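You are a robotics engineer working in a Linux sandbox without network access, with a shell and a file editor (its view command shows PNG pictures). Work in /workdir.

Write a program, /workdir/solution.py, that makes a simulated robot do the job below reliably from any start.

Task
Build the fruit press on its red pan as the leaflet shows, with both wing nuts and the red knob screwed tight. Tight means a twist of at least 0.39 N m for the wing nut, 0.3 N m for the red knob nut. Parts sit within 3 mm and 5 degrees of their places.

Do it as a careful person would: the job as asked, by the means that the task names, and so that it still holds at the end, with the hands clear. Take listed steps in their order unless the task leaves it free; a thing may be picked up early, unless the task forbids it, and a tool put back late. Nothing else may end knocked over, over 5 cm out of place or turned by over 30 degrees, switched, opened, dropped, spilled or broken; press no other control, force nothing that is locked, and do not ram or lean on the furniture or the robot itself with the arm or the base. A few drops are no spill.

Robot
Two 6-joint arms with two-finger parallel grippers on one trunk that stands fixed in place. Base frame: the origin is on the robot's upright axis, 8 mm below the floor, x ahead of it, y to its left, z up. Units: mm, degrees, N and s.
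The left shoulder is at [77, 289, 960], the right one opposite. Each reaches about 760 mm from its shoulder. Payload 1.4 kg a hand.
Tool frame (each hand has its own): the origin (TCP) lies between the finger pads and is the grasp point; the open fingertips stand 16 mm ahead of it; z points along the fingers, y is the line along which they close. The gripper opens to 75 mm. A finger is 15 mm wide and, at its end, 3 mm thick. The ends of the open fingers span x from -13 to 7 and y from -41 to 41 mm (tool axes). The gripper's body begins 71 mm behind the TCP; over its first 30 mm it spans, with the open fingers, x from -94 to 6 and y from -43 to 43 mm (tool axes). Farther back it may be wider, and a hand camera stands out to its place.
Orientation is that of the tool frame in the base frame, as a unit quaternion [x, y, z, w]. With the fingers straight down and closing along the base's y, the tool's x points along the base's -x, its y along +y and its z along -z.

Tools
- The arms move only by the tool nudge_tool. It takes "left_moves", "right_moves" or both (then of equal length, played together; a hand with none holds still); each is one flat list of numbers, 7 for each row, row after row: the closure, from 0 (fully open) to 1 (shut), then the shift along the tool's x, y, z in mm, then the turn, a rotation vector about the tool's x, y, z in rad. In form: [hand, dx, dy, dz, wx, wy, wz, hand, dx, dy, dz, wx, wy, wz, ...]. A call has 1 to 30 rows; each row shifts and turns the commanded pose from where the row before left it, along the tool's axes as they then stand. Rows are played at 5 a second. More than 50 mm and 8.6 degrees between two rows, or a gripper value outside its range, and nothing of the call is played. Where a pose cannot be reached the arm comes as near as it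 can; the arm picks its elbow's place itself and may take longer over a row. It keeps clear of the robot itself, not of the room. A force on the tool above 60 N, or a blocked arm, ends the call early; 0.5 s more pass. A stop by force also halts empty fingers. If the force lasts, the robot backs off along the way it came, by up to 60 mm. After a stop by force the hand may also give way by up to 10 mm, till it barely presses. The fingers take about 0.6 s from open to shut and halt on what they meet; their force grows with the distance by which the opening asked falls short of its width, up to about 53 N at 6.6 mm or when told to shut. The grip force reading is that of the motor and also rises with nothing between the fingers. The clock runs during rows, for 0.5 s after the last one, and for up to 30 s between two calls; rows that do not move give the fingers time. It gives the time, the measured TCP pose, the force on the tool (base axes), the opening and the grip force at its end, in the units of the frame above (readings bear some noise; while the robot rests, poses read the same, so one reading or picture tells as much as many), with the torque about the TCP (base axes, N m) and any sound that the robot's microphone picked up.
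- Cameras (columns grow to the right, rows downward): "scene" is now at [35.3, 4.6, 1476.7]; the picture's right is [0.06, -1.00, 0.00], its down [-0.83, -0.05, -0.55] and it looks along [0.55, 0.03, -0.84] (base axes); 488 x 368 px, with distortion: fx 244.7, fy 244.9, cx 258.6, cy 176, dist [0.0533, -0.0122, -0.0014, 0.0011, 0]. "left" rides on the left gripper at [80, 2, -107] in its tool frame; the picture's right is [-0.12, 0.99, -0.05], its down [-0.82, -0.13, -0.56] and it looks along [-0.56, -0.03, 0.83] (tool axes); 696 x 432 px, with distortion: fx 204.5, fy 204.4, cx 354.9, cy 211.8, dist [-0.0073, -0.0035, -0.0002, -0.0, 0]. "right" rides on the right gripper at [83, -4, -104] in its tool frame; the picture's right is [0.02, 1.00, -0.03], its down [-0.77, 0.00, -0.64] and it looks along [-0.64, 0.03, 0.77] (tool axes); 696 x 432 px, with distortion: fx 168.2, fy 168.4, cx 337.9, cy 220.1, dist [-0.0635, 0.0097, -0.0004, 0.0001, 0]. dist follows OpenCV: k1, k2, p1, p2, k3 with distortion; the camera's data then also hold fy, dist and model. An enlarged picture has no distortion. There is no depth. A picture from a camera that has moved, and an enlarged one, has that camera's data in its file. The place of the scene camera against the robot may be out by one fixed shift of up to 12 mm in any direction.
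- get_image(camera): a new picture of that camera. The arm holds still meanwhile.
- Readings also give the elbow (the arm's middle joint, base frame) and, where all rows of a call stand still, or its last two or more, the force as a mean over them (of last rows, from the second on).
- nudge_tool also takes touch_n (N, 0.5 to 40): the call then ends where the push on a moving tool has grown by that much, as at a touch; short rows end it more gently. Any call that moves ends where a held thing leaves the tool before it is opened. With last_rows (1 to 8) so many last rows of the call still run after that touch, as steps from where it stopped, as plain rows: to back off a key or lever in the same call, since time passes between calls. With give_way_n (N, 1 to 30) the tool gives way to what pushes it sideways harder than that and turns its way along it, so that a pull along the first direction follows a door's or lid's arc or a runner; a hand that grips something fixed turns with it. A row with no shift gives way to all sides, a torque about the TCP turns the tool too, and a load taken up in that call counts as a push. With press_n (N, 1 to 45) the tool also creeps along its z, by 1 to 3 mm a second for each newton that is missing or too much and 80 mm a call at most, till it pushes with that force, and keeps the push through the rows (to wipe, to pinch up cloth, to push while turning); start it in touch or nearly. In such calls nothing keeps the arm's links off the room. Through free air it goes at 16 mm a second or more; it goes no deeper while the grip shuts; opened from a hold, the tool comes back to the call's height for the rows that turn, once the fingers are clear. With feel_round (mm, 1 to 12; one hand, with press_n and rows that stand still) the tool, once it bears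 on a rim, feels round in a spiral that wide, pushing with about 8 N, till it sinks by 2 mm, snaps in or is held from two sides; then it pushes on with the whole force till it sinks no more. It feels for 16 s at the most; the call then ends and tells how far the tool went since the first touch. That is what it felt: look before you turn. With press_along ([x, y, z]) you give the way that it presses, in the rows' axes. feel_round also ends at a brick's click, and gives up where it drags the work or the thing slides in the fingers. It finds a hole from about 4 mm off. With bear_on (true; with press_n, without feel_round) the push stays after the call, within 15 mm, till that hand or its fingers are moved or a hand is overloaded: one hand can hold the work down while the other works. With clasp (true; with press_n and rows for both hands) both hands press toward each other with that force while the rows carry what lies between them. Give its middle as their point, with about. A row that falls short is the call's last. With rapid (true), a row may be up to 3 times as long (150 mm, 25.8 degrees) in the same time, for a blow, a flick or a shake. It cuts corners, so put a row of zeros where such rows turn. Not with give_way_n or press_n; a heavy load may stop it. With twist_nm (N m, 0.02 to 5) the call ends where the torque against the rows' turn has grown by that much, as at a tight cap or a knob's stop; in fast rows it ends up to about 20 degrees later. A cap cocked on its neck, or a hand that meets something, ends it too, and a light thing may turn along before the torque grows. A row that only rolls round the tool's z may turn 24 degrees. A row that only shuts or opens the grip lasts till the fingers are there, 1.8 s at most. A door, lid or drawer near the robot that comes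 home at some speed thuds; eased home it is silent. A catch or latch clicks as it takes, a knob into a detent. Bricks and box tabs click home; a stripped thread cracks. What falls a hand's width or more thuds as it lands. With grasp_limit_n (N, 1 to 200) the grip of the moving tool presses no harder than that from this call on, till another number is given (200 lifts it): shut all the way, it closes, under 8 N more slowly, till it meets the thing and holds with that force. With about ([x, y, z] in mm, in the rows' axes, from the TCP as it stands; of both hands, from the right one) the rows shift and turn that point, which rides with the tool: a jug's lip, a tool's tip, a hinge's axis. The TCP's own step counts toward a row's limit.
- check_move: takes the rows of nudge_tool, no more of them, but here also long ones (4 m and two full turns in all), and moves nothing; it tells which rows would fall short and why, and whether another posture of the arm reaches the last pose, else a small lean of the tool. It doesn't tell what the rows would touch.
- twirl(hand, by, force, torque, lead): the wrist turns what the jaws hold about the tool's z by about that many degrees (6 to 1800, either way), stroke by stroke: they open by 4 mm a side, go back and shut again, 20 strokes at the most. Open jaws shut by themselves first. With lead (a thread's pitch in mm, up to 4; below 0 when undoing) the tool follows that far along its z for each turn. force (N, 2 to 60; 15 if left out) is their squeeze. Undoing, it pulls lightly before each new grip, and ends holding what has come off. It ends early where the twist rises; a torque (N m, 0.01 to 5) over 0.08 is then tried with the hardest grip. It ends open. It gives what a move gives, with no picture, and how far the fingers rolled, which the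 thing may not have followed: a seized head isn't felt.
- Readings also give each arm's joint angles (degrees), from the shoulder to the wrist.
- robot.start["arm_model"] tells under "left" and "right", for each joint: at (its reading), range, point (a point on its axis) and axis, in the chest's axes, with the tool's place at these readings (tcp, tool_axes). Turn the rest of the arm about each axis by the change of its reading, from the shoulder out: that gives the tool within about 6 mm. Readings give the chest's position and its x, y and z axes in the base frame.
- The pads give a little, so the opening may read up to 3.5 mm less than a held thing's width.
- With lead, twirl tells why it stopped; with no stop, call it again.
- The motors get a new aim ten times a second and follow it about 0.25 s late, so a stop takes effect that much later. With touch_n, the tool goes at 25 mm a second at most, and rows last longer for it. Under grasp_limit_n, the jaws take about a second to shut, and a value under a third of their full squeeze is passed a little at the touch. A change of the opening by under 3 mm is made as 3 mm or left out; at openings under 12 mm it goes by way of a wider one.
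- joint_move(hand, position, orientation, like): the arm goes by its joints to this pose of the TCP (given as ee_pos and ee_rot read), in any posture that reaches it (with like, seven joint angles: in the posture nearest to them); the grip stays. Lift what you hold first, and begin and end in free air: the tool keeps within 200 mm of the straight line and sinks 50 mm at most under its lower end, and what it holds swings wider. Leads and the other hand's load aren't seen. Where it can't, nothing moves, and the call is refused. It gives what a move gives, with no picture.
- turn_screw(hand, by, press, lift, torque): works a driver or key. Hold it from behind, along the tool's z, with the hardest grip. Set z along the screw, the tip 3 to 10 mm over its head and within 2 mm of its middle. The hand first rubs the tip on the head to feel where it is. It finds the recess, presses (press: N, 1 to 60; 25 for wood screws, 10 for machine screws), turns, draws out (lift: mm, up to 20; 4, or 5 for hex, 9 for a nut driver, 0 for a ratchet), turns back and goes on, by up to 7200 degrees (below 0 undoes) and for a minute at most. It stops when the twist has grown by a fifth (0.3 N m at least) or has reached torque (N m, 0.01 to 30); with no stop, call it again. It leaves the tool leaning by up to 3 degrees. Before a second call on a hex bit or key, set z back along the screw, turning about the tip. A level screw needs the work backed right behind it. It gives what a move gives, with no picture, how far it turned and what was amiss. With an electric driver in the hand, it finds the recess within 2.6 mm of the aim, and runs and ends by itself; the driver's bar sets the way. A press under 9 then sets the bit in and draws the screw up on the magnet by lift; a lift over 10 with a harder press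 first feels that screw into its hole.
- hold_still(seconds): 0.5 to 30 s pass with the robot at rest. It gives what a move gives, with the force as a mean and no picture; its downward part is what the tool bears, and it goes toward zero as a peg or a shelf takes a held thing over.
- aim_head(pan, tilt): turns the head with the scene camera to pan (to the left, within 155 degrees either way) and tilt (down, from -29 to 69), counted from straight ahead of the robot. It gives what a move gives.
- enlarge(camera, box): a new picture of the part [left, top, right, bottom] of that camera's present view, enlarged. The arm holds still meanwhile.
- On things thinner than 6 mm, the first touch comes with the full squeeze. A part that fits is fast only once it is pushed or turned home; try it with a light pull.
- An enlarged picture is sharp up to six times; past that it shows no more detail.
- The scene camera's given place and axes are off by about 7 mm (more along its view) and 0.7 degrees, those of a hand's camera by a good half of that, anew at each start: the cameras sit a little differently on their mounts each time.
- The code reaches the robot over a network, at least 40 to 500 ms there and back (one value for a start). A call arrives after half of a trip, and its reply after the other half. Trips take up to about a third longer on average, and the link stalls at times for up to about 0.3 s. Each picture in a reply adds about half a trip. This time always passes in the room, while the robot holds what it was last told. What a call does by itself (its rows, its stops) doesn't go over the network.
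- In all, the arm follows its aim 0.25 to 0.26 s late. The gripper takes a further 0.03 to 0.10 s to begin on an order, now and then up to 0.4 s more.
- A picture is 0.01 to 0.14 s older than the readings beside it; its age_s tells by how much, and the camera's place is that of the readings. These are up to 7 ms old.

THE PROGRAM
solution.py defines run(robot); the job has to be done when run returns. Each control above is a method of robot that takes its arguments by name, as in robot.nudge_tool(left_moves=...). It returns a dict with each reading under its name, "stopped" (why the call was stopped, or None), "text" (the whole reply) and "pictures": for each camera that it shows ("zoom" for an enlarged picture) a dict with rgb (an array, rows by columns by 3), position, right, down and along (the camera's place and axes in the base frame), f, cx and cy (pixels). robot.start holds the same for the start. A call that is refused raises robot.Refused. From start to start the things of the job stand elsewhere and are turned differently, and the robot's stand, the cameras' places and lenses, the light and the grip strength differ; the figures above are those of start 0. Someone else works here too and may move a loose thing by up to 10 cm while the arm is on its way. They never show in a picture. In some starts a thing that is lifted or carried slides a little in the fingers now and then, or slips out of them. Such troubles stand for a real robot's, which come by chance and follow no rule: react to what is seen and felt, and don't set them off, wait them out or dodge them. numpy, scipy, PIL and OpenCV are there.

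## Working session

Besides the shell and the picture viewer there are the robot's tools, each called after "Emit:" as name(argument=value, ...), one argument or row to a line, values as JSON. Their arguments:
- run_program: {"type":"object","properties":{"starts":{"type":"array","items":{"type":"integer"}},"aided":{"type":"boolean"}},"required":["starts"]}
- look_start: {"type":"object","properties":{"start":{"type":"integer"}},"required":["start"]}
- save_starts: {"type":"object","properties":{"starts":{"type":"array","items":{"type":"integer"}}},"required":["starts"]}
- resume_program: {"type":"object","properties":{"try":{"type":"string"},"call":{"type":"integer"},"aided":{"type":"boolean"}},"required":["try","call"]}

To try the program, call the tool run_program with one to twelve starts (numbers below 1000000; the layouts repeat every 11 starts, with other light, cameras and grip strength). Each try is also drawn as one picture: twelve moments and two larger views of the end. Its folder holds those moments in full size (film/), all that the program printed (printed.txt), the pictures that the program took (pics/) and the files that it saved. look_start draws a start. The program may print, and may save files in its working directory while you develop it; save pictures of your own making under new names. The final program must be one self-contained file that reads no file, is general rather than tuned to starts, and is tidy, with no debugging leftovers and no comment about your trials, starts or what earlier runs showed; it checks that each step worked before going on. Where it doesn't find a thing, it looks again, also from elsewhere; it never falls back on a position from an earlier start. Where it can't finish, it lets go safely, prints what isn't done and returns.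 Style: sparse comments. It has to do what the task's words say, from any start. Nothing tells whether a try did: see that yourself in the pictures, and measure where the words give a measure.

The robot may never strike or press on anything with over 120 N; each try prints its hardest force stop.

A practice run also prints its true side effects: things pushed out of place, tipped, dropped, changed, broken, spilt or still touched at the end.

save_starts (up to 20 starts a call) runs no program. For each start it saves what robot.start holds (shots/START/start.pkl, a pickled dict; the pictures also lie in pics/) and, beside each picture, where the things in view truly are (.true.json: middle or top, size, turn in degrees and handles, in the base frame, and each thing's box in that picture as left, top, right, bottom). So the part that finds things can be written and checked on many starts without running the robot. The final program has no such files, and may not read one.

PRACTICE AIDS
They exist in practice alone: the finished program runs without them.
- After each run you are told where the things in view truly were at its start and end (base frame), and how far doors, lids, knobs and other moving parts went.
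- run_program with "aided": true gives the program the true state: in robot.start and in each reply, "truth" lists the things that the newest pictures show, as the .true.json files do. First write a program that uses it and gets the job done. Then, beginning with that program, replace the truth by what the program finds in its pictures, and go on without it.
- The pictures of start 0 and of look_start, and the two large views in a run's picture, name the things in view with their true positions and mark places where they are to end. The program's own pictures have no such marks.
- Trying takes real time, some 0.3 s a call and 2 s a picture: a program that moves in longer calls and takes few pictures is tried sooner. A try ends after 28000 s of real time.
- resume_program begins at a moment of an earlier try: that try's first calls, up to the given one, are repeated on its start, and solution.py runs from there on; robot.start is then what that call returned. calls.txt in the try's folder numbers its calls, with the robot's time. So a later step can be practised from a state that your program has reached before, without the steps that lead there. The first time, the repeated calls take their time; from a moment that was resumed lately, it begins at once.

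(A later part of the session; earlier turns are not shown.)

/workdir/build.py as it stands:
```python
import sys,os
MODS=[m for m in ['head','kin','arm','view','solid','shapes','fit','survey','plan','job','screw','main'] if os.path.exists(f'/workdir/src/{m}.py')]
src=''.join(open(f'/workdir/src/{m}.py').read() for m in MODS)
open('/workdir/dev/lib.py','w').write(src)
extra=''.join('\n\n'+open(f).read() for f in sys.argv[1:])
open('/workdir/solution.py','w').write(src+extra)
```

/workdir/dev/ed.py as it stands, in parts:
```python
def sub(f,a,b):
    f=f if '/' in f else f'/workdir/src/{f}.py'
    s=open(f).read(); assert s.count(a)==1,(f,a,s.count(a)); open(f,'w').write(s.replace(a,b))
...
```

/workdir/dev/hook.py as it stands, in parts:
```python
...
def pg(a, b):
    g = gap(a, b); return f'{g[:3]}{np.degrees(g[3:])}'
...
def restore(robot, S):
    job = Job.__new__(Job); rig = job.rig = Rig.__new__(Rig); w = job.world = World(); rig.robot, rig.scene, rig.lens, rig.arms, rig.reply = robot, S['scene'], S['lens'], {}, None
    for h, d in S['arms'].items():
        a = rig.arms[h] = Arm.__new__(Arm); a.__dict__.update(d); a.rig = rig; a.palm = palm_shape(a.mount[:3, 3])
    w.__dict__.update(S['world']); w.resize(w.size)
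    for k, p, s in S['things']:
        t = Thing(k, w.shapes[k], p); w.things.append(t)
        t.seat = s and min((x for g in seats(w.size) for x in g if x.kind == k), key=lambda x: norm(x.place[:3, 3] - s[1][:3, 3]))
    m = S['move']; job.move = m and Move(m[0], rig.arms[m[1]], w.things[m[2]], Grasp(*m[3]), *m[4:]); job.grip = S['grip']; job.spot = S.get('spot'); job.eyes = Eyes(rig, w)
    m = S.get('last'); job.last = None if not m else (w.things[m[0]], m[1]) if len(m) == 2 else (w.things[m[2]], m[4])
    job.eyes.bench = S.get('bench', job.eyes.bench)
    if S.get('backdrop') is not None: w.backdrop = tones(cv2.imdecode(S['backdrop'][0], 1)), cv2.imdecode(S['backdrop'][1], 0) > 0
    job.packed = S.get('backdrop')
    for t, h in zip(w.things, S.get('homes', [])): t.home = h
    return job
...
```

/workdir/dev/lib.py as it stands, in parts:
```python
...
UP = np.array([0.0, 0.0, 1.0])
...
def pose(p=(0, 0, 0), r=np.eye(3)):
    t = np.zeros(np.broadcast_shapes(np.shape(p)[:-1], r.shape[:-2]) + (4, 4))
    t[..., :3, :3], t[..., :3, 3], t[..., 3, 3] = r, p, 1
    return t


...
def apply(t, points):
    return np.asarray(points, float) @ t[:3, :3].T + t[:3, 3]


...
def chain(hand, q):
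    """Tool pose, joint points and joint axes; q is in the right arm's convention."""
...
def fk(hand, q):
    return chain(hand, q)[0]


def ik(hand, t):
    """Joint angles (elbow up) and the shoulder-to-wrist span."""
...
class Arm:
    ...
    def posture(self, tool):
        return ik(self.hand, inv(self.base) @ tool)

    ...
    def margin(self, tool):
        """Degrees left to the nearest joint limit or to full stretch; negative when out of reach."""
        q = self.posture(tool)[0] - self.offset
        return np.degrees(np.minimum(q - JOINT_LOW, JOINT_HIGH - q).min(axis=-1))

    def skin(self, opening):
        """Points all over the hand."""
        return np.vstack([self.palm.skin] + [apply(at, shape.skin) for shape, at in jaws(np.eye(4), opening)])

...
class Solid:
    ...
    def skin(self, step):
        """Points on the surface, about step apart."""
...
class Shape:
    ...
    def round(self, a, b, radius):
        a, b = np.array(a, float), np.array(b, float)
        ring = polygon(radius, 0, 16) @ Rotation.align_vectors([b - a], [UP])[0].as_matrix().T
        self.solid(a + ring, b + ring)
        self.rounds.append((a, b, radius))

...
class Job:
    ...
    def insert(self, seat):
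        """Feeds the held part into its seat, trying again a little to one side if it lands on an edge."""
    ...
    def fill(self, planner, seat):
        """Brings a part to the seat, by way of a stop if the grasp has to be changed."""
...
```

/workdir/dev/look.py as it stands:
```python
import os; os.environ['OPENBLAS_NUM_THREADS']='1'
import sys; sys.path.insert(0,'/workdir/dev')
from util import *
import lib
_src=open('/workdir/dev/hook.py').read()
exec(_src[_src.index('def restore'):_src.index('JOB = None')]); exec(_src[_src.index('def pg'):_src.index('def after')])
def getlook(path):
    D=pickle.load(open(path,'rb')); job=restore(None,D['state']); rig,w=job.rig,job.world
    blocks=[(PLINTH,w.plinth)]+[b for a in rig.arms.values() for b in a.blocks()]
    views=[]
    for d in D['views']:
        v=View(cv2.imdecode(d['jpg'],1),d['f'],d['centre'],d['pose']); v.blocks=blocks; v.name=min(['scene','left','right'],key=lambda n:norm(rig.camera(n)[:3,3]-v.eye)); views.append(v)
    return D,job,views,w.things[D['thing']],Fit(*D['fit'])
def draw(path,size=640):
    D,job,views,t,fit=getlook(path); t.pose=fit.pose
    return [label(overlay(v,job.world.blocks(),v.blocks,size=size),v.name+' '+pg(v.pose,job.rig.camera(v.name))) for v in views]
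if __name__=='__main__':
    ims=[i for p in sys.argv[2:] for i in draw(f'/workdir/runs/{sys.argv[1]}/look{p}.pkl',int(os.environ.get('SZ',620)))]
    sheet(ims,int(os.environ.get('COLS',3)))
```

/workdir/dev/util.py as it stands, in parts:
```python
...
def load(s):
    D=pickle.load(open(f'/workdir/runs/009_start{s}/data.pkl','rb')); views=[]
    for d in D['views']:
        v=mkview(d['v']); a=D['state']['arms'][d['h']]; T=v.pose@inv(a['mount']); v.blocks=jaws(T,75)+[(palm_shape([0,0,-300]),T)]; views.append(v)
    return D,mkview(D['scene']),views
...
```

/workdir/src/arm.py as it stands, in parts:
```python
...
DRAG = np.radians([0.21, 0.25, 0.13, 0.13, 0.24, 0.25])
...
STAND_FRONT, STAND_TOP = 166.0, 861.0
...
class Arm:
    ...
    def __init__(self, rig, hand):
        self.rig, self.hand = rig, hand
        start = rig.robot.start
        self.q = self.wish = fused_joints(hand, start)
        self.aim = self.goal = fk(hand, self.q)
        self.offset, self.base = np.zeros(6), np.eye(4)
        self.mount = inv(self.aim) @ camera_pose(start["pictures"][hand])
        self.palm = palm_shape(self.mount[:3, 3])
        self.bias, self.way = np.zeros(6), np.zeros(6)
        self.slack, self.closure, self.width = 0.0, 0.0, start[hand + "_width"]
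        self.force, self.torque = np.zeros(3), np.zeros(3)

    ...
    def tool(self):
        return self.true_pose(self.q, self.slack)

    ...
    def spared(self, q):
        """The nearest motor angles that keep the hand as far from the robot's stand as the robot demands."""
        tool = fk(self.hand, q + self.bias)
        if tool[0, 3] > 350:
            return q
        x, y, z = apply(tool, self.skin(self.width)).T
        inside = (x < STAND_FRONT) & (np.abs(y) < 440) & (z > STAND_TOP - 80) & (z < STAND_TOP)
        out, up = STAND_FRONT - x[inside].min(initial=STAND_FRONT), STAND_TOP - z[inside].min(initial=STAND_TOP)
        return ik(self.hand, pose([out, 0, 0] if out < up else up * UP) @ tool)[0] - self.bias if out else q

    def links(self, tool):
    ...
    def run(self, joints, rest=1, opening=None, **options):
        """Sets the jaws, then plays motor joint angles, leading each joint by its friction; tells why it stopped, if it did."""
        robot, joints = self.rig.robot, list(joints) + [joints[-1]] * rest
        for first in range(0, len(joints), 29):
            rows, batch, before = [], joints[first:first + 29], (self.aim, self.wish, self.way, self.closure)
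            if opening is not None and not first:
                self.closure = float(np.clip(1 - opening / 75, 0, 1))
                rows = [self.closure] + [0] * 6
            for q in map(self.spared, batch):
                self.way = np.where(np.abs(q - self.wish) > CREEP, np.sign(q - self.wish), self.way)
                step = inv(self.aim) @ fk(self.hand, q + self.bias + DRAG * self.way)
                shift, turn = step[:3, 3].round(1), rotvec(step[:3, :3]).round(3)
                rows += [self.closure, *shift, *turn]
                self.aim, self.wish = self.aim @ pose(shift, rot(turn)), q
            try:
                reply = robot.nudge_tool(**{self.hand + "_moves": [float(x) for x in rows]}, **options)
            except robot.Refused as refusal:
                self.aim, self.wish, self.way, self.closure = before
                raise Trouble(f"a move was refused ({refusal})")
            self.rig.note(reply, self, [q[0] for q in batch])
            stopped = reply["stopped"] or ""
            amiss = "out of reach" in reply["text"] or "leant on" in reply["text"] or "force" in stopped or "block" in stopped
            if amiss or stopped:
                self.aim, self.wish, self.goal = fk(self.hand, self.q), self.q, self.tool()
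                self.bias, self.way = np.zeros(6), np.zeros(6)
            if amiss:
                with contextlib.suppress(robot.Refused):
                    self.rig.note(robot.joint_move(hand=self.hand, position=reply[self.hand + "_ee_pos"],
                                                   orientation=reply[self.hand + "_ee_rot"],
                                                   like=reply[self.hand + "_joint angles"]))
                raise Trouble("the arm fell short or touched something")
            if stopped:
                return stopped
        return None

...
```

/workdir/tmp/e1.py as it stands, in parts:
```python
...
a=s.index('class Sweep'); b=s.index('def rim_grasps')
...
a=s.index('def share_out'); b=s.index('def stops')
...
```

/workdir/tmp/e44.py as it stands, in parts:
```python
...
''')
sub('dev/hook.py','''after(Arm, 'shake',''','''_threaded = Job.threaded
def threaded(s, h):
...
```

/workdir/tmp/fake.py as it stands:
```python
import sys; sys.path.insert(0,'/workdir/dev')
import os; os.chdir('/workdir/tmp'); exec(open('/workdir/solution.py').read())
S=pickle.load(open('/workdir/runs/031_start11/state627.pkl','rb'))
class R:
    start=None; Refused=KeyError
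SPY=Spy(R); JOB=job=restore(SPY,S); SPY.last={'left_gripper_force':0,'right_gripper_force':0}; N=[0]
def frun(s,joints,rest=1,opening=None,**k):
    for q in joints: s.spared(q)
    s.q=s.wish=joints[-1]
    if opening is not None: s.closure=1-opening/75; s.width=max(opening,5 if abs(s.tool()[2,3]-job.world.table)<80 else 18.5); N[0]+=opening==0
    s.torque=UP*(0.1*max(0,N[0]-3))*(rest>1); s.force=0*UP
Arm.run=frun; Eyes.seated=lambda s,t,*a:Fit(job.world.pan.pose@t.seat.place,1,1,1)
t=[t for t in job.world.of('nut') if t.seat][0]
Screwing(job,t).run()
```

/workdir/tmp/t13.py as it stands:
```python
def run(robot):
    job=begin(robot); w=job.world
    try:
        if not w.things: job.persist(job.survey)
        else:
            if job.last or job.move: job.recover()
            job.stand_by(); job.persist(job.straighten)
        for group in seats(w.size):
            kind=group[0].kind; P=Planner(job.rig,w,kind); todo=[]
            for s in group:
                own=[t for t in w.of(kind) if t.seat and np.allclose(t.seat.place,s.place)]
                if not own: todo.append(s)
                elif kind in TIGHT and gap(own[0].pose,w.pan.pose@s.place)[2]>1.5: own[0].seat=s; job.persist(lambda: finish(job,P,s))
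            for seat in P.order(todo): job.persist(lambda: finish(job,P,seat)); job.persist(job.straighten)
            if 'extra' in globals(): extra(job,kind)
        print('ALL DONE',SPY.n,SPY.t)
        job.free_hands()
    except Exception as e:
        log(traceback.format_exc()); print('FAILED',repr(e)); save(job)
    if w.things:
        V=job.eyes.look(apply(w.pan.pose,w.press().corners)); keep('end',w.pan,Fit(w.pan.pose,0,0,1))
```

View /workdir/tmp/a.png

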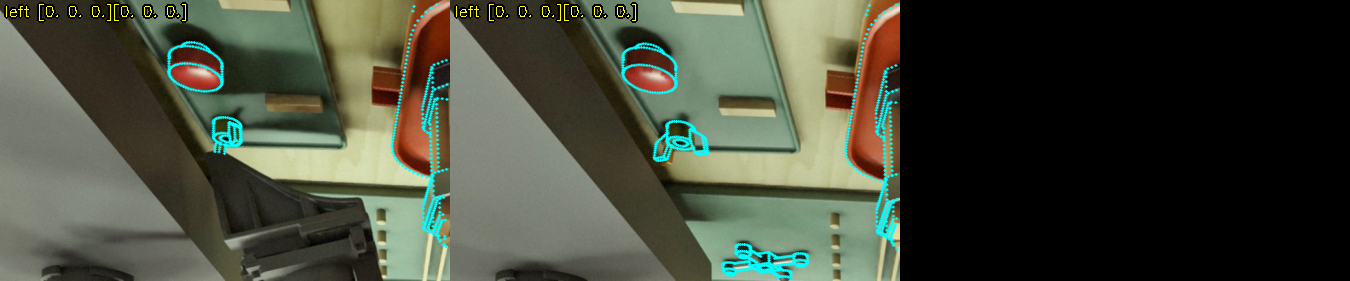

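```bash
cd /workdir && grep -nE "^ *(72[2-9]|73[0-6]|75[3-6]|77[5-9]|78[0-9])\b" runs/042_start34/calls.txt | cut -c1-330 | grep -v enlarge; cat > tmp/d15.py <<'E'
import sys; sys.path.insert(0,'dev')
from look import *
np.set_printoptions(precision=1,suppress=True,linewidth=200)
for n in (733,755,782,783,784,785):
    job=restore(None,pickle.load(open(f'runs/042_start34/state{n}.pkl','rb'))); a=job.rig.arms['right']
    T=fk('right',a.q); P=apply(T,a.skin(a.width))
    print(n,'q',np.degrees(a.q),'tcp',T[:3,3],'z',T[:3,2].round(2)*10,'x',T[:3,0]*10,'w',a.width)
    for lo,hi in (740,783),(783,820),(820,861),(861,880),(880,900),(900,950),(950,1000),(1000,1100):
        m=(P[:,2]>lo)&(P[:,2]<hi)
        if m.any(): k=np.flatnonzero(m)[P[m,0].argmin()]; print('    ',lo,hi,P[k],'tool',a.skin(a.width)[k])
    print('   joints',chain('right',a.q)[1][2:5].ravel())
print(job.world.plinth[:3,3], a.base[:3,3], np.degrees(a.offset))
E
python3 tmp/d15.py
```

```text
722:722 1560.3 s nudge_tool
723:723 1565.6 s nudge_tool
729:729 1571.0 s nudge_tool
730:730 1573.2 s nudge_tool
731:731 1575.1 s nudge_tool
732:732 1577.0 s nudge_tool
733:733 1578.7 s nudge_tool
734:734 1584.6 s nudge_tool
735:735 1586.0 s nudge_tool
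753:753 1606.3 s nudge_tool
754:754 1611.5 s nudge_tool
755:755 1612.6 s joint_move
756:756 1618.1 s nudge_tool
775:775 1640.5 s nudge_tool
776:776 1646.1 s nudge_tool
782:782 1650.6 s nudge_tool
783:783 1652.3 s nudge_tool
784:784 1653.9 s nudge_tool
785:785 1655.7 s nudge_tool
733 q [ 19.8  17.6 145.5  28.7  -5.6  16. ] tcp [ 180.7 -226.5  770. ] z [-2.2  0.2 -9.7] x [-9.7 -0.6  2.2] w 48.6
     740 783 [ 170.5 -199.2  757.1] tool [ 5.5 27.3 15.5]
     783 820 [ 176.3 -193.8  784.1] tool [  5.5  33.3 -12. ]
     820 861 [ 184.2 -173.8  823.9] tool [  5.5  54.3 -52. ]
     861 880 [ 218.8 -230.2  870.9] tool [ -14.4   -2.2 -106.9]
     880 900 [ 108.9 -232.4  892. ] tool [  97.3    2.2 -102.9]
     900 950 [ 111.  -236.1  900.1] tool [  97.3   -1.3 -111.4]
   joints [ 153.9 -266.2 1211.7  275.  -222.6  994.7  260.8 -227.7  922.3]
755 q [ 21.3   3.7 141.   47.   -4.8  14.1] tcp [ 179.1 -227.1  833.1] z [-2.2  0.1 -9.8] x [-9.7 -1.2  2.2] w 42.1
     783 820 [ 167.7 -203.7  819.9] tool [ 5.5 24.1 15.5]
     820 861 [ 169. -203.  826.] tool [ 5.5 24.9  9.3]
     861 880 [ 175.4 -191.2  861.2] tool [  5.5  36.9 -26.4]
     880 900 [ 178.4 -180.2  880.7] tool [  5.5  48.  -46. ]
     900 950 [ 128.  -248.4  949.9] tool [  77.3  -11.8 -102.9]
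     950 1000 [ 107.  -236.9  954.6] tool [  97.3    2.2 -102.9]
     1000 1100 [ 232.1 -226.3 1005.7] tool [ -14.    0. -180.]
   joints [  94.5 -286.6 1223.5  272.1 -217.3 1058.3  258.1 -222.7  985.9]
782 q [ 21.2   8.9 143.6  39.4  -4.5  13.5] tcp [ 178.4 -229.   806.3] z [-2.2 -0.  -9.8] x [-9.7 -1.3  2.2] w 42.1
     783 820 [ 166.7 -205.9  793. ] tool [ 5.5 24.1 15.5]
     820 861 [ 172.8 -200.9  822.7] tool [  5.5  29.1 -14.9]
     861 880 [ 179.4 -179.1  864.8] tool [  5.5  51.  -57.4]
     880 900 [ 183.7 -186.1  882. ] tool [  6.   44.  -75.1]
     900 950 [ 106.5 -239.1  927.9] tool [  97.3    2.2 -102.9]
     950 1000 [ 112.6 -242.6  952.7] tool [  97.3   -1.3 -128.4]
   joints [ 116.6 -278.  1220.8  271.7 -217.8 1031.3  257.5 -223.4  958.9]
783 q [ 21.3   8.9 143.6  39.5  -4.5  13.5] tcp [ 178.1 -228.9  806.5] z [-2.2 -0.  -9.8] x [-9.7 -1.3  2.2] w 42.1
     783 820 [ 166.3 -205.8  793.2] tool [ 5.5 24.1 15.5]
     820 861 [ 171.7 -199.8  820.2] tool [  5.5  30.1 -12. ]
     861 880 [ 179.1 -178.9  865. ] tool [  5.5  51.  -57.4]
     880 900 [ 183.4 -185.9  882.2] tool [  6.   44.  -75.1]
     900 950 [ 106.4 -239.   928.2] tool [  97.3    2.2 -102.9]
     950 1000 [ 112.5 -242.4  953. ] tool [  97.3   -1.3 -128.4]
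   joints [ 116.6 -277.9 1220.8  271.7 -217.4 1031.4  257.4 -223.   959. ]
784 q [ 21.3   8.9 143.6  39.5  -4.5  13.5] tcp [ 178.1 -228.9  806.5] z [-2.2 -0.  -9.8] x [-9.7 -1.3  2.2] w 42.1
     783 820 [ 166.3 -205.8  793.2] tool [ 5.5 24.1 15.5]
     820 861 [ 171.7 -199.8  820.2] tool [  5.5  30.1 -12. ]
     861 880 [ 179.1 -178.9  865. ] tool [  5.5  51.  -57.4]
     880 900 [ 183.4 -185.9  882.2] tool [  6.   44.  -75.1]
     900 950 [ 106.4 -239.   928.2] tool [  97.3    2.2 -102.9]
     950 1000 [ 112.5 -242.4  953. ] tool [  97.3   -1.3 -128.4]
   joints [ 116.6 -277.9 1220.8  271.7 -217.4 1031.4  257.4 -223.   959. ]
785 q [ 21.3   8.9 143.6  39.5  -4.5  13.5] tcp [ 178.1 -228.9  806.5] z [-2.2 -0.  -9.8] x [-9.7 -1.3  2.2] w 42.1
     783 820 [ 166.3 -205.8  793.2] tool [ 5.5 24.1 15.5]
     820 861 [ 171.7 -199.8  820.2] tool [  5.5  30.1 -12. ]
     861 880 [ 179.1 -178.9  865. ] tool [  5.5  51.  -57.4]
     880 900 [ 183.4 -185.9  882.2] tool [  6.   44.  -75.1]
     900 950 [ 106.4 -239.   928.2] tool [  97.3    2.2 -102.9]
     950 1000 [ 112.5 -242.4  953. ] tool [  97.3   -1.3 -128.4]
   joints [ 116.6 -277.9 1220.8  271.7 -217.4 1031.4  257.4 -223.   959. ]
[153.8   0.1 860.2] [24.1 -2.1 -2.1] [ 0.   0.4  0.5  2.9 -0.   1.6]
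```

```bash
cd /workdir && cat dev/ed.py && cat > tmp/e45.py <<'E'
import sys; sys.path.insert(0,'dev')
from ed import *
sub('src/arm.py','''        tool = fk(self.hand, q + self.bias)
        if tool[0, 3] > 350:
            return q
        x, y, z = apply(tool, self.skin(self.width)).T
        inside = (x < STAND_FRONT) & (np.abs(y) < 440) & (z > STAND_TOP - 80) & (z < STAND_TOP)
        out, up = STAND_FRONT - x[inside].min(initial=STAND_FRONT), STAND_TOP - z[inside].min(initial=STAND_TOP)
        return ik(self.hand, pose([out, 0, 0] if out < up else up * UP) @ tool)[0] - self.bias if out else q
''','''        tool = fk(self.hand, q)
        if tool[0, 3] > 350:
            return q
        x, y, z = (apply(tool, self.skin(self.width)) - [self.berth, 0, self.berth]).T
        inside = (x < STAND_FRONT) & (np.abs(y) < 440) & (z > STAND_TOP - 80 - 2 * self.berth) & (z < STAND_TOP)
        out, up = STAND_FRONT - x[inside].min(initial=STAND_FRONT), STAND_TOP - z[inside].min(initial=STAND_TOP)
        return ik(self.hand, pose([out, 0, 0] if out < up else up * UP) @ tool)[0] if out else q
''')
sub('src/arm.py','''            for q in map(self.spared, batch):
''','''            for q in [self.spared(q + self.bias) - self.bias for q in batch]:
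''')
sub('src/arm.py','fk(self.hand, q + self.bias + DRAG * self.way)','fk(self.hand, self.spared(q + self.bias + DRAG * self.way))')
sub('src/arm.py','''        self.slack, self.closure, self.width = 0.0, 0.0, start[hand + "_width"]''','''        self.slack, self.berth, self.closure, self.width = 0.0, 0.0, 0.0, start[hand + "_width"]''')
sub('src/arm.py','''            if amiss:
''','''            if amiss:
                self.berth += 2 * ("robot's body" in reply["text"])
''')
sub('dev/hook.py',"a.__dict__.update(d); a.rig = rig;","a.berth = 0; a.__dict__.update(d); a.rig = rig;")
E
python3 tmp/e45.py; grep -E "STATE|MOVE" runs/042_start34/log.txt | awk '$1>560' | head -12
cat > tmp/t16.py <<'E'
def finish(job, planner, seat):
    if all(thing.seat is not seat for thing in job.world.things): job.fill(planner, seat)
def extra(job, kind):
    if kind == 'nut': raise RuntimeError('enough')
E
python3 build.py dev/hook.py tmp/t13.py tmp/t16.py
```

```text
def sub(f,a,b):
    f=f if '/' in f else f'/workdir/src/{f}.py'
    s=open(f).read(); assert s.count(a)==1,(f,a,s.count(a)); open(f,'w').write(s.replace(a,b))
def cut(f,a,b,new):
    """replace from marker a up to (not including) marker b"""
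    f=f if '/' in f else f'/workdir/src/{f}.py'
    s=open(f).read(); assert s.count(a)==1,(f,a,s.count(a)); i=s.index(a); j=s.index(b,i+1) if b else len(s); open(f,'w').write(s[:i]+new+s[j:])
 561  1144  1461 STATE 561 
 564  1144  1468 MOVE short sleeve [ 273.6 -567.   755.9] right direct cost 1.9 tilt 0 w 18.1 short 0.0
 597  1214  1555 STATE 597 
 600  1214  1561 MOVE beam [ 230.5 -125.2  767. ] right direct cost 1.6 tilt 23 w 11.4 short 0.0
 627  1271  1620 STATE 627 
 630  1271  1627 MOVE nut [183.  -54.2 757.2] right direct cost 5.5 tilt -22 w 19.5 short 0.0
 659  1336  1709 STATE 659 
 712  1528  2171     PRESS MOVED [ 386.9 -150.7  769.6] 83.2
 718  1548  2216 STATE 718 
 721  1548  2228 MOVE nut [ 171.7 -231.4  756.6] right STAGE cost 9.3 tilt -15 w 19.5 short 0.0
 733  1579  2252 STATE 733 to recover
 752  1586  2275 STATE 752 recovered
```

```bash
cd /workdir && python3 build.py dev/hook.py tmp/t13.py && cp solution.py tmp/sol_043.py && python3 -c "import solution" && python3 tmp/fake.py 2>&1 | tail -3
```

```text
The nut is tight at 0.60 N m.
```

Emit:
run_program(
  starts=[34,39,40,41,42,43],
  aided=true,
)

```text
start 34: the program ran to its end; ended at 2668 s after 1037 calls; force stops 0; side effects: none; picture: runs/043_start34/film.png
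truly, at the start (base frame, mm): press pan middle [388.0, -153.0, 843.0], turned -96.0 degrees; foot ring middle [273.0, 156.0, 763.0], turned 109.0 degrees; oak stave middle [315.0, -414.0, 802.0], turned 111.0 degrees; oak stave middle [347.0, -454.0, 802.0], turned 88.0 degrees; oak stave middle [375.0, -408.0, 802.0], turned -84.0 degrees; oak stave middle [473.0, -420.0, 797.0], turned 176.0 degrees; oak stave middle [505.0, -385.0, 797.0], turned -22.0 degrees; oak stave middle [489.0, -494.0, 797.0], turned -38.0 degrees; oak stave middle [561.0, -546.0, 797.0], turned 179.0 degrees; oak stave middle [399.0, -572.0, 802.0], turned 88.0 degrees; long sleeve middle [268.0, -537.0, 785.0], turned -71.0 degrees; short sleeve middle [273.0, -384.0, 776.0], turned 15.0 degrees; long sleeve middle [270.0, -469.0, 785.0], turned -151.0 degrees; short sleeve middle [283.0, -568.0, 776.0], turned -139.0 degrees; top hoop middle [433.0, 137.0, 763.0], turned -67.0 degrees; press plate middle [207.0, -411.0, 818.0], turned 163.0 degrees
truly, at the end (base frame, mm): press pan middle [387.0, -153.0, 843.0], turned -96.0 degrees; foot ring middle [397.0, -154.0, 775.0], turned 84.0 degrees; oak stave middle [451.0, -159.0, 819.0], turned -96.0 degrees; oak stave middle [431.0, -196.0, 819.0], turned -141.0 degrees; oak stave middle [403.0, -99.0, 819.0], turned -6.0 degrees; oak stave middle [439.0, -119.0, 819.0], turned 129.0 degrees; oak stave middle [391.0, -207.0, 819.0], turned 174.0 degrees; oak stave middle [343.0, -149.0, 819.0], turned 84.0 degrees; oak stave middle [363.0, -111.0, 819.0], turned -140.0 degrees; oak stave middle [356.0, -188.0, 819.0], turned -51.0 degrees; long sleeve middle [388.0, -245.0, 809.0], turned 123.0 degrees; short sleeve middle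 [406.0, -62.0, 880.0], turned 34.0 degrees; long sleeve middle [406.0, -62.0, 809.0], turned -15.0 degrees; short sleeve middle [387.0, -244.0, 880.0], turned -135.0 degrees; top hoop middle [397.0, -154.0, 850.0], turned -96.0 degrees; press plate middle [396.0, -153.0, 831.0], turned 144.0 degrees
459 askew 1
620 the arm fell short or touched something
The nut is tight at 0.67 N m.
The nut is tight at 0.68 N m.
The knob is tight at 0.50 N m.
ALL DONE 1034 2658.7

start 39: the program ran to its end; ended at 2613 s after 1064 calls; force stops 0; side effects: none; picture: runs/043_start39/film.png
truly, at the start (base frame, mm): press pan middle [425.0, -86.0, 840.0], turned -73.0 degrees; foot ring middle [263.0, 181.0, 758.0], turned 102.0 degrees; oak stave middle [455.0, -322.0, 799.0], turned 100.0 degrees; oak stave middle [443.0, -365.0, 799.0], turned 108.0 degrees; oak stave middle [422.0, -481.0, 799.0], turned -101.0 degrees; oak stave middle [486.0, -497.0, 799.0], turned 100.0 degrees; oak stave middle [587.0, -330.0, 794.0], turned -129.0 degrees; oak stave middle [639.0, -475.0, 794.0], turned 77.0 degrees; oak stave middle [687.0, -505.0, 794.0], turned -2.0 degrees; oak stave middle [592.0, -382.0, 794.0], turned -15.0 degrees; long sleeve middle [389.0, -352.0, 782.0], turned -137.0 degrees; short sleeve middle [350.0, -280.0, 767.0], turned -18.0 degrees; long sleeve middle [414.0, -377.0, 782.0], turned -14.0 degrees; short sleeve middle [415.0, -529.0, 772.0], turned 76.0 degrees; top hoop middle [413.0, 221.0, 758.0], turned -93.0 degrees; press plate middle [313.0, -362.0, 815.0], turned -52.0 degrees
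truly, at the end (base frame, mm): press pan middle [425.0, -86.0, 840.0], turned -74.0 degrees; foot ring middle [434.0, -83.0, 771.0], turned -74.0 degrees; oak stave middle [482.0, -110.0, 816.0], turned -119.0 degrees; oak stave middle [461.0, -35.0, 816.0], turned 151.0 degrees; oak stave middle [419.0, -30.0, 816.0], turned -164.0 degrees; oak stave middle [449.0, -137.0, 816.0], turned -164.0 degrees; oak stave middle [488.0, -68.0, 816.0], turned -74.0 degrees; oak stave middle [407.0, -131.0, 816.0], turned 151.0 degrees; oak stave middle [381.0, -99.0, 816.0], turned 106.0 degrees; oak stave middle [386.0, -56.0, 816.0], turned 61.0 degrees; long sleeve middle [406.0, 7.0, 806.0], turned -81.0 degrees; short sleeve middle [460.0, -173.0, 878.0], turned 5.0 degrees; long sleeve middle [461.0, -174.0, 806.0], turned -159.0 degrees; short sleeve middle [407.0, 7.0, 878.0], turned 100.0 degrees; top hoop middle [434.0, -83.0, 847.0], turned -74.0 degrees; press plate middle [433.0, -85.0, 828.0], turned -4.0 degrees
630 the hand met something
The nut is tight at 0.71 N m.
The nut is tight at 0.70 N m.
The knob is tight at 0.53 N m.
ALL DONE 1061 2605.1

start 40: the program ran to its end; ended at 2746 s after 1099 calls; force stops 0; side effects: none; picture: runs/043_start40/film.png
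truly, at the start (base frame, mm): press pan middle [550.0, 119.0, 835.0], turned -76.0 degrees; foot ring middle [373.0, 418.0, 757.0], turned -84.0 degrees; oak stave middle [556.0, -102.0, 795.0], turned -99.0 degrees; oak stave middle [491.0, -241.0, 795.0], turned -30.0 degrees; oak stave middle [570.0, -233.0, 795.0], turned 84.0 degrees; oak stave middle [565.0, -290.0, 795.0], turned 85.0 degrees; oak stave middle [741.0, -123.0, 791.0], turned -58.0 degrees; oak stave middle [686.0, -314.0, 791.0], turned 76.0 degrees; oak stave middle [760.0, -290.0, 791.0], turned 81.0 degrees; oak stave middle [596.0, -328.0, 795.0], turned 4.0 degrees; long sleeve middle [553.0, -189.0, 779.0], turned 164.0 degrees; short sleeve middle [521.0, -115.0, 769.0], turned -68.0 degrees; long sleeve middle [514.0, -149.0, 779.0], turned 12.0 degrees; short sleeve middle [491.0, -298.0, 769.0], turned -76.0 degrees; top hoop middle [526.0, 436.0, 757.0], turned 135.0 degrees; press plate middle [449.0, -119.0, 811.0], turned 30.0 degrees
truly, at the end (base frame, mm): press pan middle [550.0, 119.0, 835.0], turned -76.0 degrees; foot ring middle [559.0, 121.0, 769.0], turned -76.0 degrees; oak stave middle [604.0, 93.0, 811.0], turned -122.0 degrees; oak stave middle [572.0, 69.0, 811.0], turned 13.0 degrees; oak stave middle [545.0, 172.0, 811.0], turned 14.0 degrees; oak stave middle [586.0, 166.0, 811.0], turned 149.0 degrees; oak stave middle [512.0, 148.0, 811.0], turned 59.0 degrees; oak stave middle [531.0, 76.0, 811.0], turned 149.0 degrees; oak stave middle [508.0, 108.0, 811.0], turned 104.0 degrees; oak stave middle [610.0, 133.0, 811.0], turned -76.0 degrees; long sleeve middle [538.0, 209.0, 802.0], turned 154.0 degrees; short sleeve middle [538.0, 209.0, 871.0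], turned 35.0 degrees; long sleeve middle [581.0, 34.0, 802.0], turned -3.0 degrees; short sleeve middle [580.0, 34.0, 871.0], turned -27.0 degrees; top hoop middle [559.0, 121.0, 842.0], turned 104.0 degrees; press plate middle [558.0, 122.0, 823.0], turned 51.0 degrees
The nut is tight at 0.78 N m.
The nut is tight at 0.65 N m.
The knob is tight at 0.49 N m.
ALL DONE 1096 2737.3

start 41: the simulator could not run this start; take another

start 42: the simulator could not run this start; take another

start 43: the program ran to its end; ended at 3024 s after 1226 calls; force stops 0; side effects: none; picture: runs/043_start43/film.png
truly, at the start (base frame, mm): press pan middle [553.0, 130.0, 840.0], turned -95.0 degrees; foot ring middle [361.0, 424.0, 763.0], turned 126.0 degrees; oak stave middle [511.0, -114.0, 801.0], turned 107.0 degrees; oak stave middle [538.0, -163.0, 801.0], turned 89.0 degrees; oak stave middle [556.0, -210.0, 801.0], turned 79.0 degrees; oak stave middle [674.0, -202.0, 796.0], turned -71.0 degrees; oak stave middle [795.0, -175.0, 796.0], turned -165.0 degrees; oak stave middle [695.0, -124.0, 796.0], turned -147.0 degrees; oak stave middle [611.0, -164.0, 801.0], turned 96.0 degrees; oak stave middle [731.0, -282.0, 796.0], turned -68.0 degrees; long sleeve middle [488.0, -264.0, 785.0], turned -58.0 degrees; short sleeve middle [466.0, -115.0, 775.0], turned 72.0 degrees; long sleeve middle [497.0, -78.0, 785.0], turned 161.0 degrees; short sleeve middle [514.0, -210.0, 775.0], turned 54.0 degrees; top hoop middle [522.0, 441.0, 763.0], turned -130.0 degrees; press plate middle [370.0, -118.0, 817.0], turned -118.0 degrees
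truly, at the end (base frame, mm): press pan middle [542.0, 128.0, 840.0], turned -101.0 degrees; foot ring middle [551.0, 126.0, 775.0], turned 79.0 degrees; oak stave middle [595.0, 155.0, 817.0], turned 124.0 degrees; oak stave middle [602.0, 116.0, 817.0], turned 79.0 degrees; oak stave middle [580.0, 82.0, 817.0], turned 34.0 degrees; oak stave middle [507.0, 97.0, 817.0], turned -57.0 degrees; oak stave middle [521.0, 170.0, 817.0], turned -146.0 degrees; oak stave middle [541.0, 75.0, 817.0], turned 169.0 degrees; oak stave middle [561.0, 178.0, 817.0], turned 169.0 degrees; oak stave middle [499.0, 137.0, 817.0], turned -101.0 degrees; long sleeve middle [534.0, 38.0, 808.0], turned -65.0 degrees; short sleeve middle [534.0, 38.0, 876.0], turned -17.0 degrees; long sleeve middle [568.0, 213.0, 808.0], turned 105.0 degrees; short sleeve middle [568.0, 213.0, 876.0], turned 39.0 degrees; top hoop middle [551.0, 126.0, 847.0], turned -101.0 degrees; press plate middle [550.0, 127.0, 829.0], turned -136.0 degrees
591 askew 1
649 a knob has been moved
The nut is tight at 0.69 N m.
The nut is tight at 0.97 N m.
The knob is tight at 0.60 N m.
ALL DONE 1223 3014.8
```

```bash
cd /workdir; ls runs | tail -8; awk '$1>=606 && $1<=650' runs/043_start34/log.txt | cut -c1-330; echo; awk '$1>=600 && $1<=690' runs/043_start39/log.txt | cut -c1-230
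```

```text
042_start37
042_start38
043_start34
043_start39
043_start40
043_start41
043_start42
043_start43
 607  1382  2403 STATE 607 
 610  1382  2408     anchor q0.49 s2.6 [-0.   0.   0.5][ 0.  -0.   0.2]
 610  1382  2409   ASKEW []
 610  1382  2410 MOVE nut [182.6 -55.  757.9] right direct cost 5.9 tilt 0 w 43.5 short 0.0
 614  1396  2420     WATCH [-0.9 -2.  -1.9] [-0.3 -0.3  0.9] 0.58/0.4 0.75/0.4 0.80/0.5
 616  1396  2423     standing q0.60 s0.4 [ 0.2  1.  -0. ][ 0.  -0.  -2.8]
 617  1396  2424     standing q0.53 s1.4 [-0.4  1.1 -1.1][ 0.2 -0.1 -0.3]
 619  1405  2427   !! nudge_tool None ["right hand out of reach, approached as far as the arm can: row 3 (row 3: the arm would meet the robot's body; short by 7.0 mm and 0.0 degrees)"]
 620  1406  2428 TROUBLE the arm fell short or touched something [75.1, 54.8] ['pick', 'take', 'descend', 'glide', 'run']
 620  1406  2428 STATE 620 to recover
 639  1415  2455     anchor q0.65 s1.0 [ 0.4 -0.2  0. ][ 0.  -0.   0.1]
 639  1415  2456     standing q0.60 s1.4 [-0.9  0.6 -1.3][-0.3  0.1  0. ]
 639  1415  2456     standing q0.56 s1.8 [-0.  -0.6 -0.2][-0.2  0.   0.2]
 639  1415  2456     standing q0.73 s0.5 [0.3 0.  0.1][-0.   0.   0.8]
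 639  1415  2457     standing q0.80 s0.2 [ 0.3 -0.4 -0.1][0.  0.  0.6]
 639  1415  2457 STATE 639 recovered
 639  1415  2460 MOVE nut [182.2 -54.6 756.6] right direct cost 8.1 tilt -22 w 19.5 short 0.0
 643  1446  2473     WATCH [-5.4  0.8  0.1] [-0.4  0.  -0.5] 0.69/1.4 0.75/1.0
 645  1446  2476     standing q0.55 s1.5 [ 1.6 -0.2  0.1][-0.   0.1 -1. ]

 601  1305  2387     THREADED True 4.2 [-0.3  2.  69.1] [ 0.5 -2.2 68.4] [-0.5 -0.  69.1]
 602  1307  2392     sink 34.0 [ 0.1 -0.8 -0.8] [-0.2  0.1 -0.3] 17.4
 603  1310  2398     sink -1.5 [-0.3 -0.5 -1.4] [-1.2 -0.2  0.7] 17.4
 608  1314  2408     anchor q0.48 s1.3 [ 0.1 -0.9  0.1][-0.  -0.   0.1]
 608  1314  2409   SEATED short sleeve q0.70 s2.2 [ 0.4 -0.7 -0.6][ 0.3 -0.2 -0. ]
 610  1325  2414 STATE 610 
 613  1325  2420     anchor q0.57 s3.0 [-0.4 -0.5  0.2][-0. -0. -0.]
 613  1325  2421   ASKEW []
 613  1325  2422 MOVE beam [ 274.9 -101.   755.4] right direct cost 1.4 tilt -22 w 33.3 short 0.0
 617  1338  2431     WATCH [ 1.1 -0.6 -0.6] [1.4 1.5 0.9] 0.50/2.0 0.51/2.0 0.54/1.5 0.56/1.6
 619  1338  2434     standing q0.56 s1.6 [-0.1 -0.8  0.3][ 0.3 -0.1 -0.1]
 622  1350  2440     descended [-0.4  0.3  1. ][ 0.  -0.   0.2] [-1.  -2.1  0.7]
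 623  1352  2442     shut 32.6
 623  1352  2442     gripped 32.6 [-0.6  0.5  1.1] [-0.1 -0.1  1.3]
 628  1361  2464     anchor q0.49 s1.4 [-0.  -0.7 -0.3][ 0.  -0.  -0.3]
 628  1361  2465     in_hand q0.55 s2.5 [-0.2 -0.5  8.7][ 0.3 -1.2 -0.1]
 630  1372  2483 TROUBLE the hand met something [75.1, 32.6] ['finish', 'fill', 'insert', 'aim', 'settle']
 630  1372  2483 STATE 630 to recover
 635  1380  2496     in_hand q0.46 s1.6 [-1.3 -0.2 -1. ][-0.2  0.7  0.2]
 638  1380  2502     in_hand q0.49 s1.6 [-1.2 -0.3 -1.1][-0.2  0.7  0.3]
 639  1389  2506     aimed [0.  0.4 1.2] [-0.4 -0.4 -3.4]
 640  1392  2508     sink -2.5 [-0.5  0.7 -2.4] [-0.6 -0.2 -2.7] 32.6
 658  1405  2538     anchor q0.60 s2.6 [-0.4 -0.5  0.3][-0.  -0.  -0.1]
 658  1405  2539     standing q0.67 s3.0 [-0.3  1.5 -1.4][ 0.2 -0.   0. ]
 658  1405  2539     standing q0.63 s3.0 [ 0.   0.5 -0.2][-0.  -0.1 -0. ]
 658  1405  2540     standing q0.59 s2.8 [-0.1  0.3  0.3][ 0.1  0.  -0.5]
 658  1405  2540     standing q0.53 s2.0 [ 0.7 -1.3 -1.9][-0.2 -0.1  0. ]
 658  1405  2540     standing q0.63 s3.0 [-0.2  0.2 -0.2][-0.   0.1  0.6]
 658  1405  2540 STATE 658 recovered
 658  1405  2540 MOVE beam [274.5 -99.4 754.9] right direct cost 2.6 tilt 23 w 11.6 short 0.0
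 662  1429  2551     WATCH [-0.6  2.8 -3.5] [-1.1 -0.6  0.6] 0.61/1.8 0.62/2.0 0.66/1.4
 664  1429  2553     standing q0.68 s1.7 [ 0.2 -0.5 -0.2][ 0.   0.4 -0. ]
 667  1440  2558     descended [0.5 1.2 0.2][ 0.1 -0.3  0.2] [-0.3 -0.3  1.9]
 668  1442  2561     shut 11.1
 668  1442  2561     gripped 11.1 [0.4 0.9 0.2] [0.1 0.5 0.7]
 672  1446  2576     anchor q0.53 s1.2 [-0.3 -0.6  0.2][ 0.  -0.  -0.3]
 672  1446  2577     in_hand q0.60 s2.5 [-0.1  1.1  1.1][-0.2 -0.2 -0.1]
 675  1457  2594     aimed [-0.5 -0.5  0. ] [ 3.2  2.5 -0.8]
 676  1460  2597     sink 23.5 [-0.7  0.2 -0.6] [ 1.7  0.6 -2.7] 11.1
 677  1462  2601     sink -1.5 [-1.3  0.2 -1. ] [ 0.2  0.  -1.1] 11.1
 682  1466  2611     anchor q0.54 s1.1 [-0.5 -0.6  0. ][ 0.  -0.  -0.1]
 682  1466  2613   SEATED beam q0.61 s2.8 [ 0.2 -0.2 -1.1][ 0.2 -0.1 -0.1]
 684  1478  2619 STATE 684 
 687  1478  2624     anchor q0.57 s2.9 [-0.4 -0.5  0.4][-0.  0. -0.]
 687  1478  2626   ASKEW []
 687  1478  2626 MOVE nut [ 233.  -202.8  745.7] right direct cost 2.4 tilt 0 w 19.9 short 0.0
```

```bash
cd /workdir && ls runs/043_start41 runs/043_start42 | head; for s in 34 39 40 43; do tail -1 runs/043_start$s/log.txt | cut -c1-80; done; cat > tmp/d16.py <<'E'
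import sys; sys.path.insert(0,'dev')
from look import *
np.set_printoptions(precision=1,suppress=True,linewidth=200)
job=restore(None,pickle.load(open('runs/043_start39/state630.pkl','rb'))); a=job.rig.arms['right']
print(pg(a.goal,a.tool()),a.force,a.torque,np.degrees(a.q),np.degrees(a.wish),np.degrees(a.bias),a.margin(a.goal),a.goal[:3,3],a.posture(a.goal)[1])
job=restore(None,pickle.load(open('runs/043_start34/state620.pkl','rb'))); a=job.rig.arms['right']
T=fk('right',a.q); P=apply(T,a.skin(a.width))
print('tcp',T[:3,3],'z',T[:3,2].round(2)*10,'x',T[:3,0]*10,'w',a.width)
for lo,hi in (740,783),(783,820),(820,861),(861,880),(880,900),(900,950):
    m=(P[:,2]>lo)&(P[:,2]<hi)
    if m.any(): k=np.flatnonzero(m)[P[m,0].argmin()]; print('    ',lo,hi,P[k],'tool',a.skin(a.width)[k])
E
python3 tmp/d16.py; COLS=3 SZ=450 python3 dev/look.py 043_start39 628_hand; grep -n "def jaws" -A25 src/shapes.py; grep -n "FINGER" src/*.py
```

```text
runs/043_start41:
log.txt
pics
printed.txt
solution.py

runs/043_start42:
log.txt
pics
printed.txt
1034  2659  5087   ASKEW []
1061  2605  5134   ASKEW []
1096  2737  5336   ASKEW []
1223  3015  5821   ASKEW []
[-15.   -2.7   0. ][-1.4  2.6  1.8] [ 3.3  0.4 -3.6] [-0. -0.  0.] [ 14.4  30.5  74.3  68.2 -26.8  89.8] [ 14.8  30.4  74.1  72.1 -26.1  88.2] [-0.3 -0.4 -0.4 -0.4 -0.4  0.4] 12.931502891170018 [426.5 -91.7 970.6] 446.1956076474355
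tcp [183.6 -39.9 804. ] z [  0.2   0.6 -10. ] x [-9.7 -2.5 -0.3] w 54.8
     783 820 [169.   -6.9 817.9] tool [  5.5  36.4 -12. ]
     820 861 [163.1  10.9 859.1] tool [  5.5  57.4 -52. ]
     861 880 [162.8   9.7 877. ] tool [  5.5  57.4 -70. ]
     880 900 [165.3  -4.6 896.2] tool [  6.  44. -90.]
     900 950 [ 86.4 -70.8 937.9] tool [  97.5    2.1 -137.2]
143:def jaws(tool, width):
144-    return [(FINGER, tool @ side @ pose([0, width / 2, 0])) for side in (np.eye(4), MIRROR)]
src/shapes.py:137:FINGER = finger_shape()
src/shapes.py:144:    return [(FINGER, tool @ side @ pose([0, width / 2, 0])) for side in (np.eye(4), MIRROR)]
```

View /workdir/tmp/a.png

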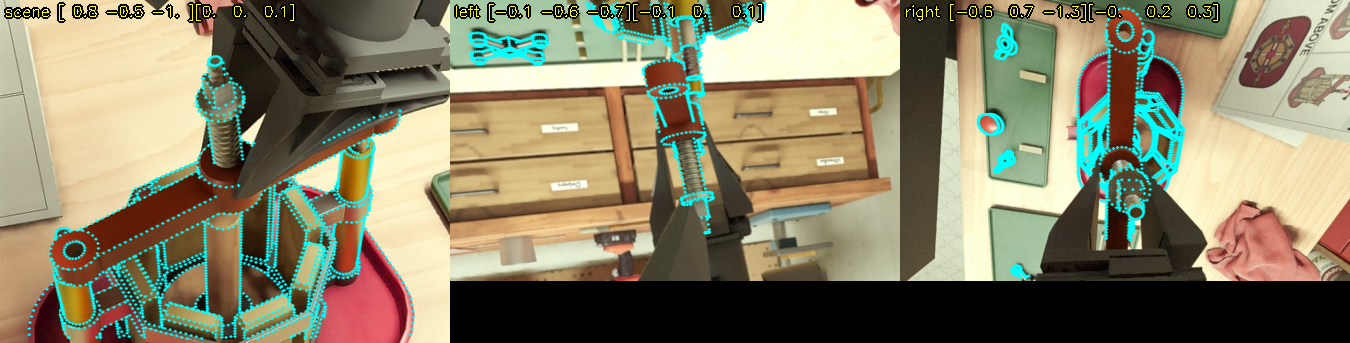

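```bash
cd /workdir && for s in 41 42; do ls -la runs/043_start$s; ls runs/043_start$s/pics | wc -l; cat runs/043_start$s/printed.txt; tail -12 runs/043_start$s/log.txt | cut -c1-200; done; df -h /workdir | tail -1; du -sh runs; free -m
```

```text
total 152
drwxr-xr-x  4 agent agent   4096 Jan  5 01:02 .
drwxr-xr-x 94 agent agent   4096 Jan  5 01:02 ..
drwxr-xr-x  2 agent agent   4096 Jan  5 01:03 .link
-rw-r--r--  1 agent agent      0 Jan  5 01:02 log.txt
drwxr-xr-x  2 agent agent   4096 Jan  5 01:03 pics
-rw-r--r--  1 agent agent      0 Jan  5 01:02 printed.txt
-rw-r--r--  1 agent agent 139144 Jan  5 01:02 solution.py
74
total 704
drwxr-xr-x  4 agent agent   4096 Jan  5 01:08 .
drwxr-xr-x 94 agent agent   4096 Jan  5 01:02 ..
drwxr-xr-x  2 agent agent   4096 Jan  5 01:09 .link
-rw-r--r--  1 agent agent    166 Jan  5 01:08 log.txt
drwxr-xr-x  2 agent agent   4096 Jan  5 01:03 pics
-rw-r--r--  1 agent agent      0 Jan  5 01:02 printed.txt
-rw-r--r--  1 agent agent 139144 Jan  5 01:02 solution.py
-rw-r--r--  1 agent agent 559221 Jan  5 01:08 state56.pkl
66
  56    94   363 survey size 0.993 21
  56    94   364 STATE 56 surveyed
  56    94   368 MOVE ring [303.9 429.5 752.3] left direct cost 1.0 tilt 38 w 17.5 short 0.0
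/dev/vda        252G  8.5G   73G  11% /
6.9G	runs
               total        used        free      shared  buff/cache   available
Mem:            3984         349        3568          13         311        3635
Swap:              0           0           0
```

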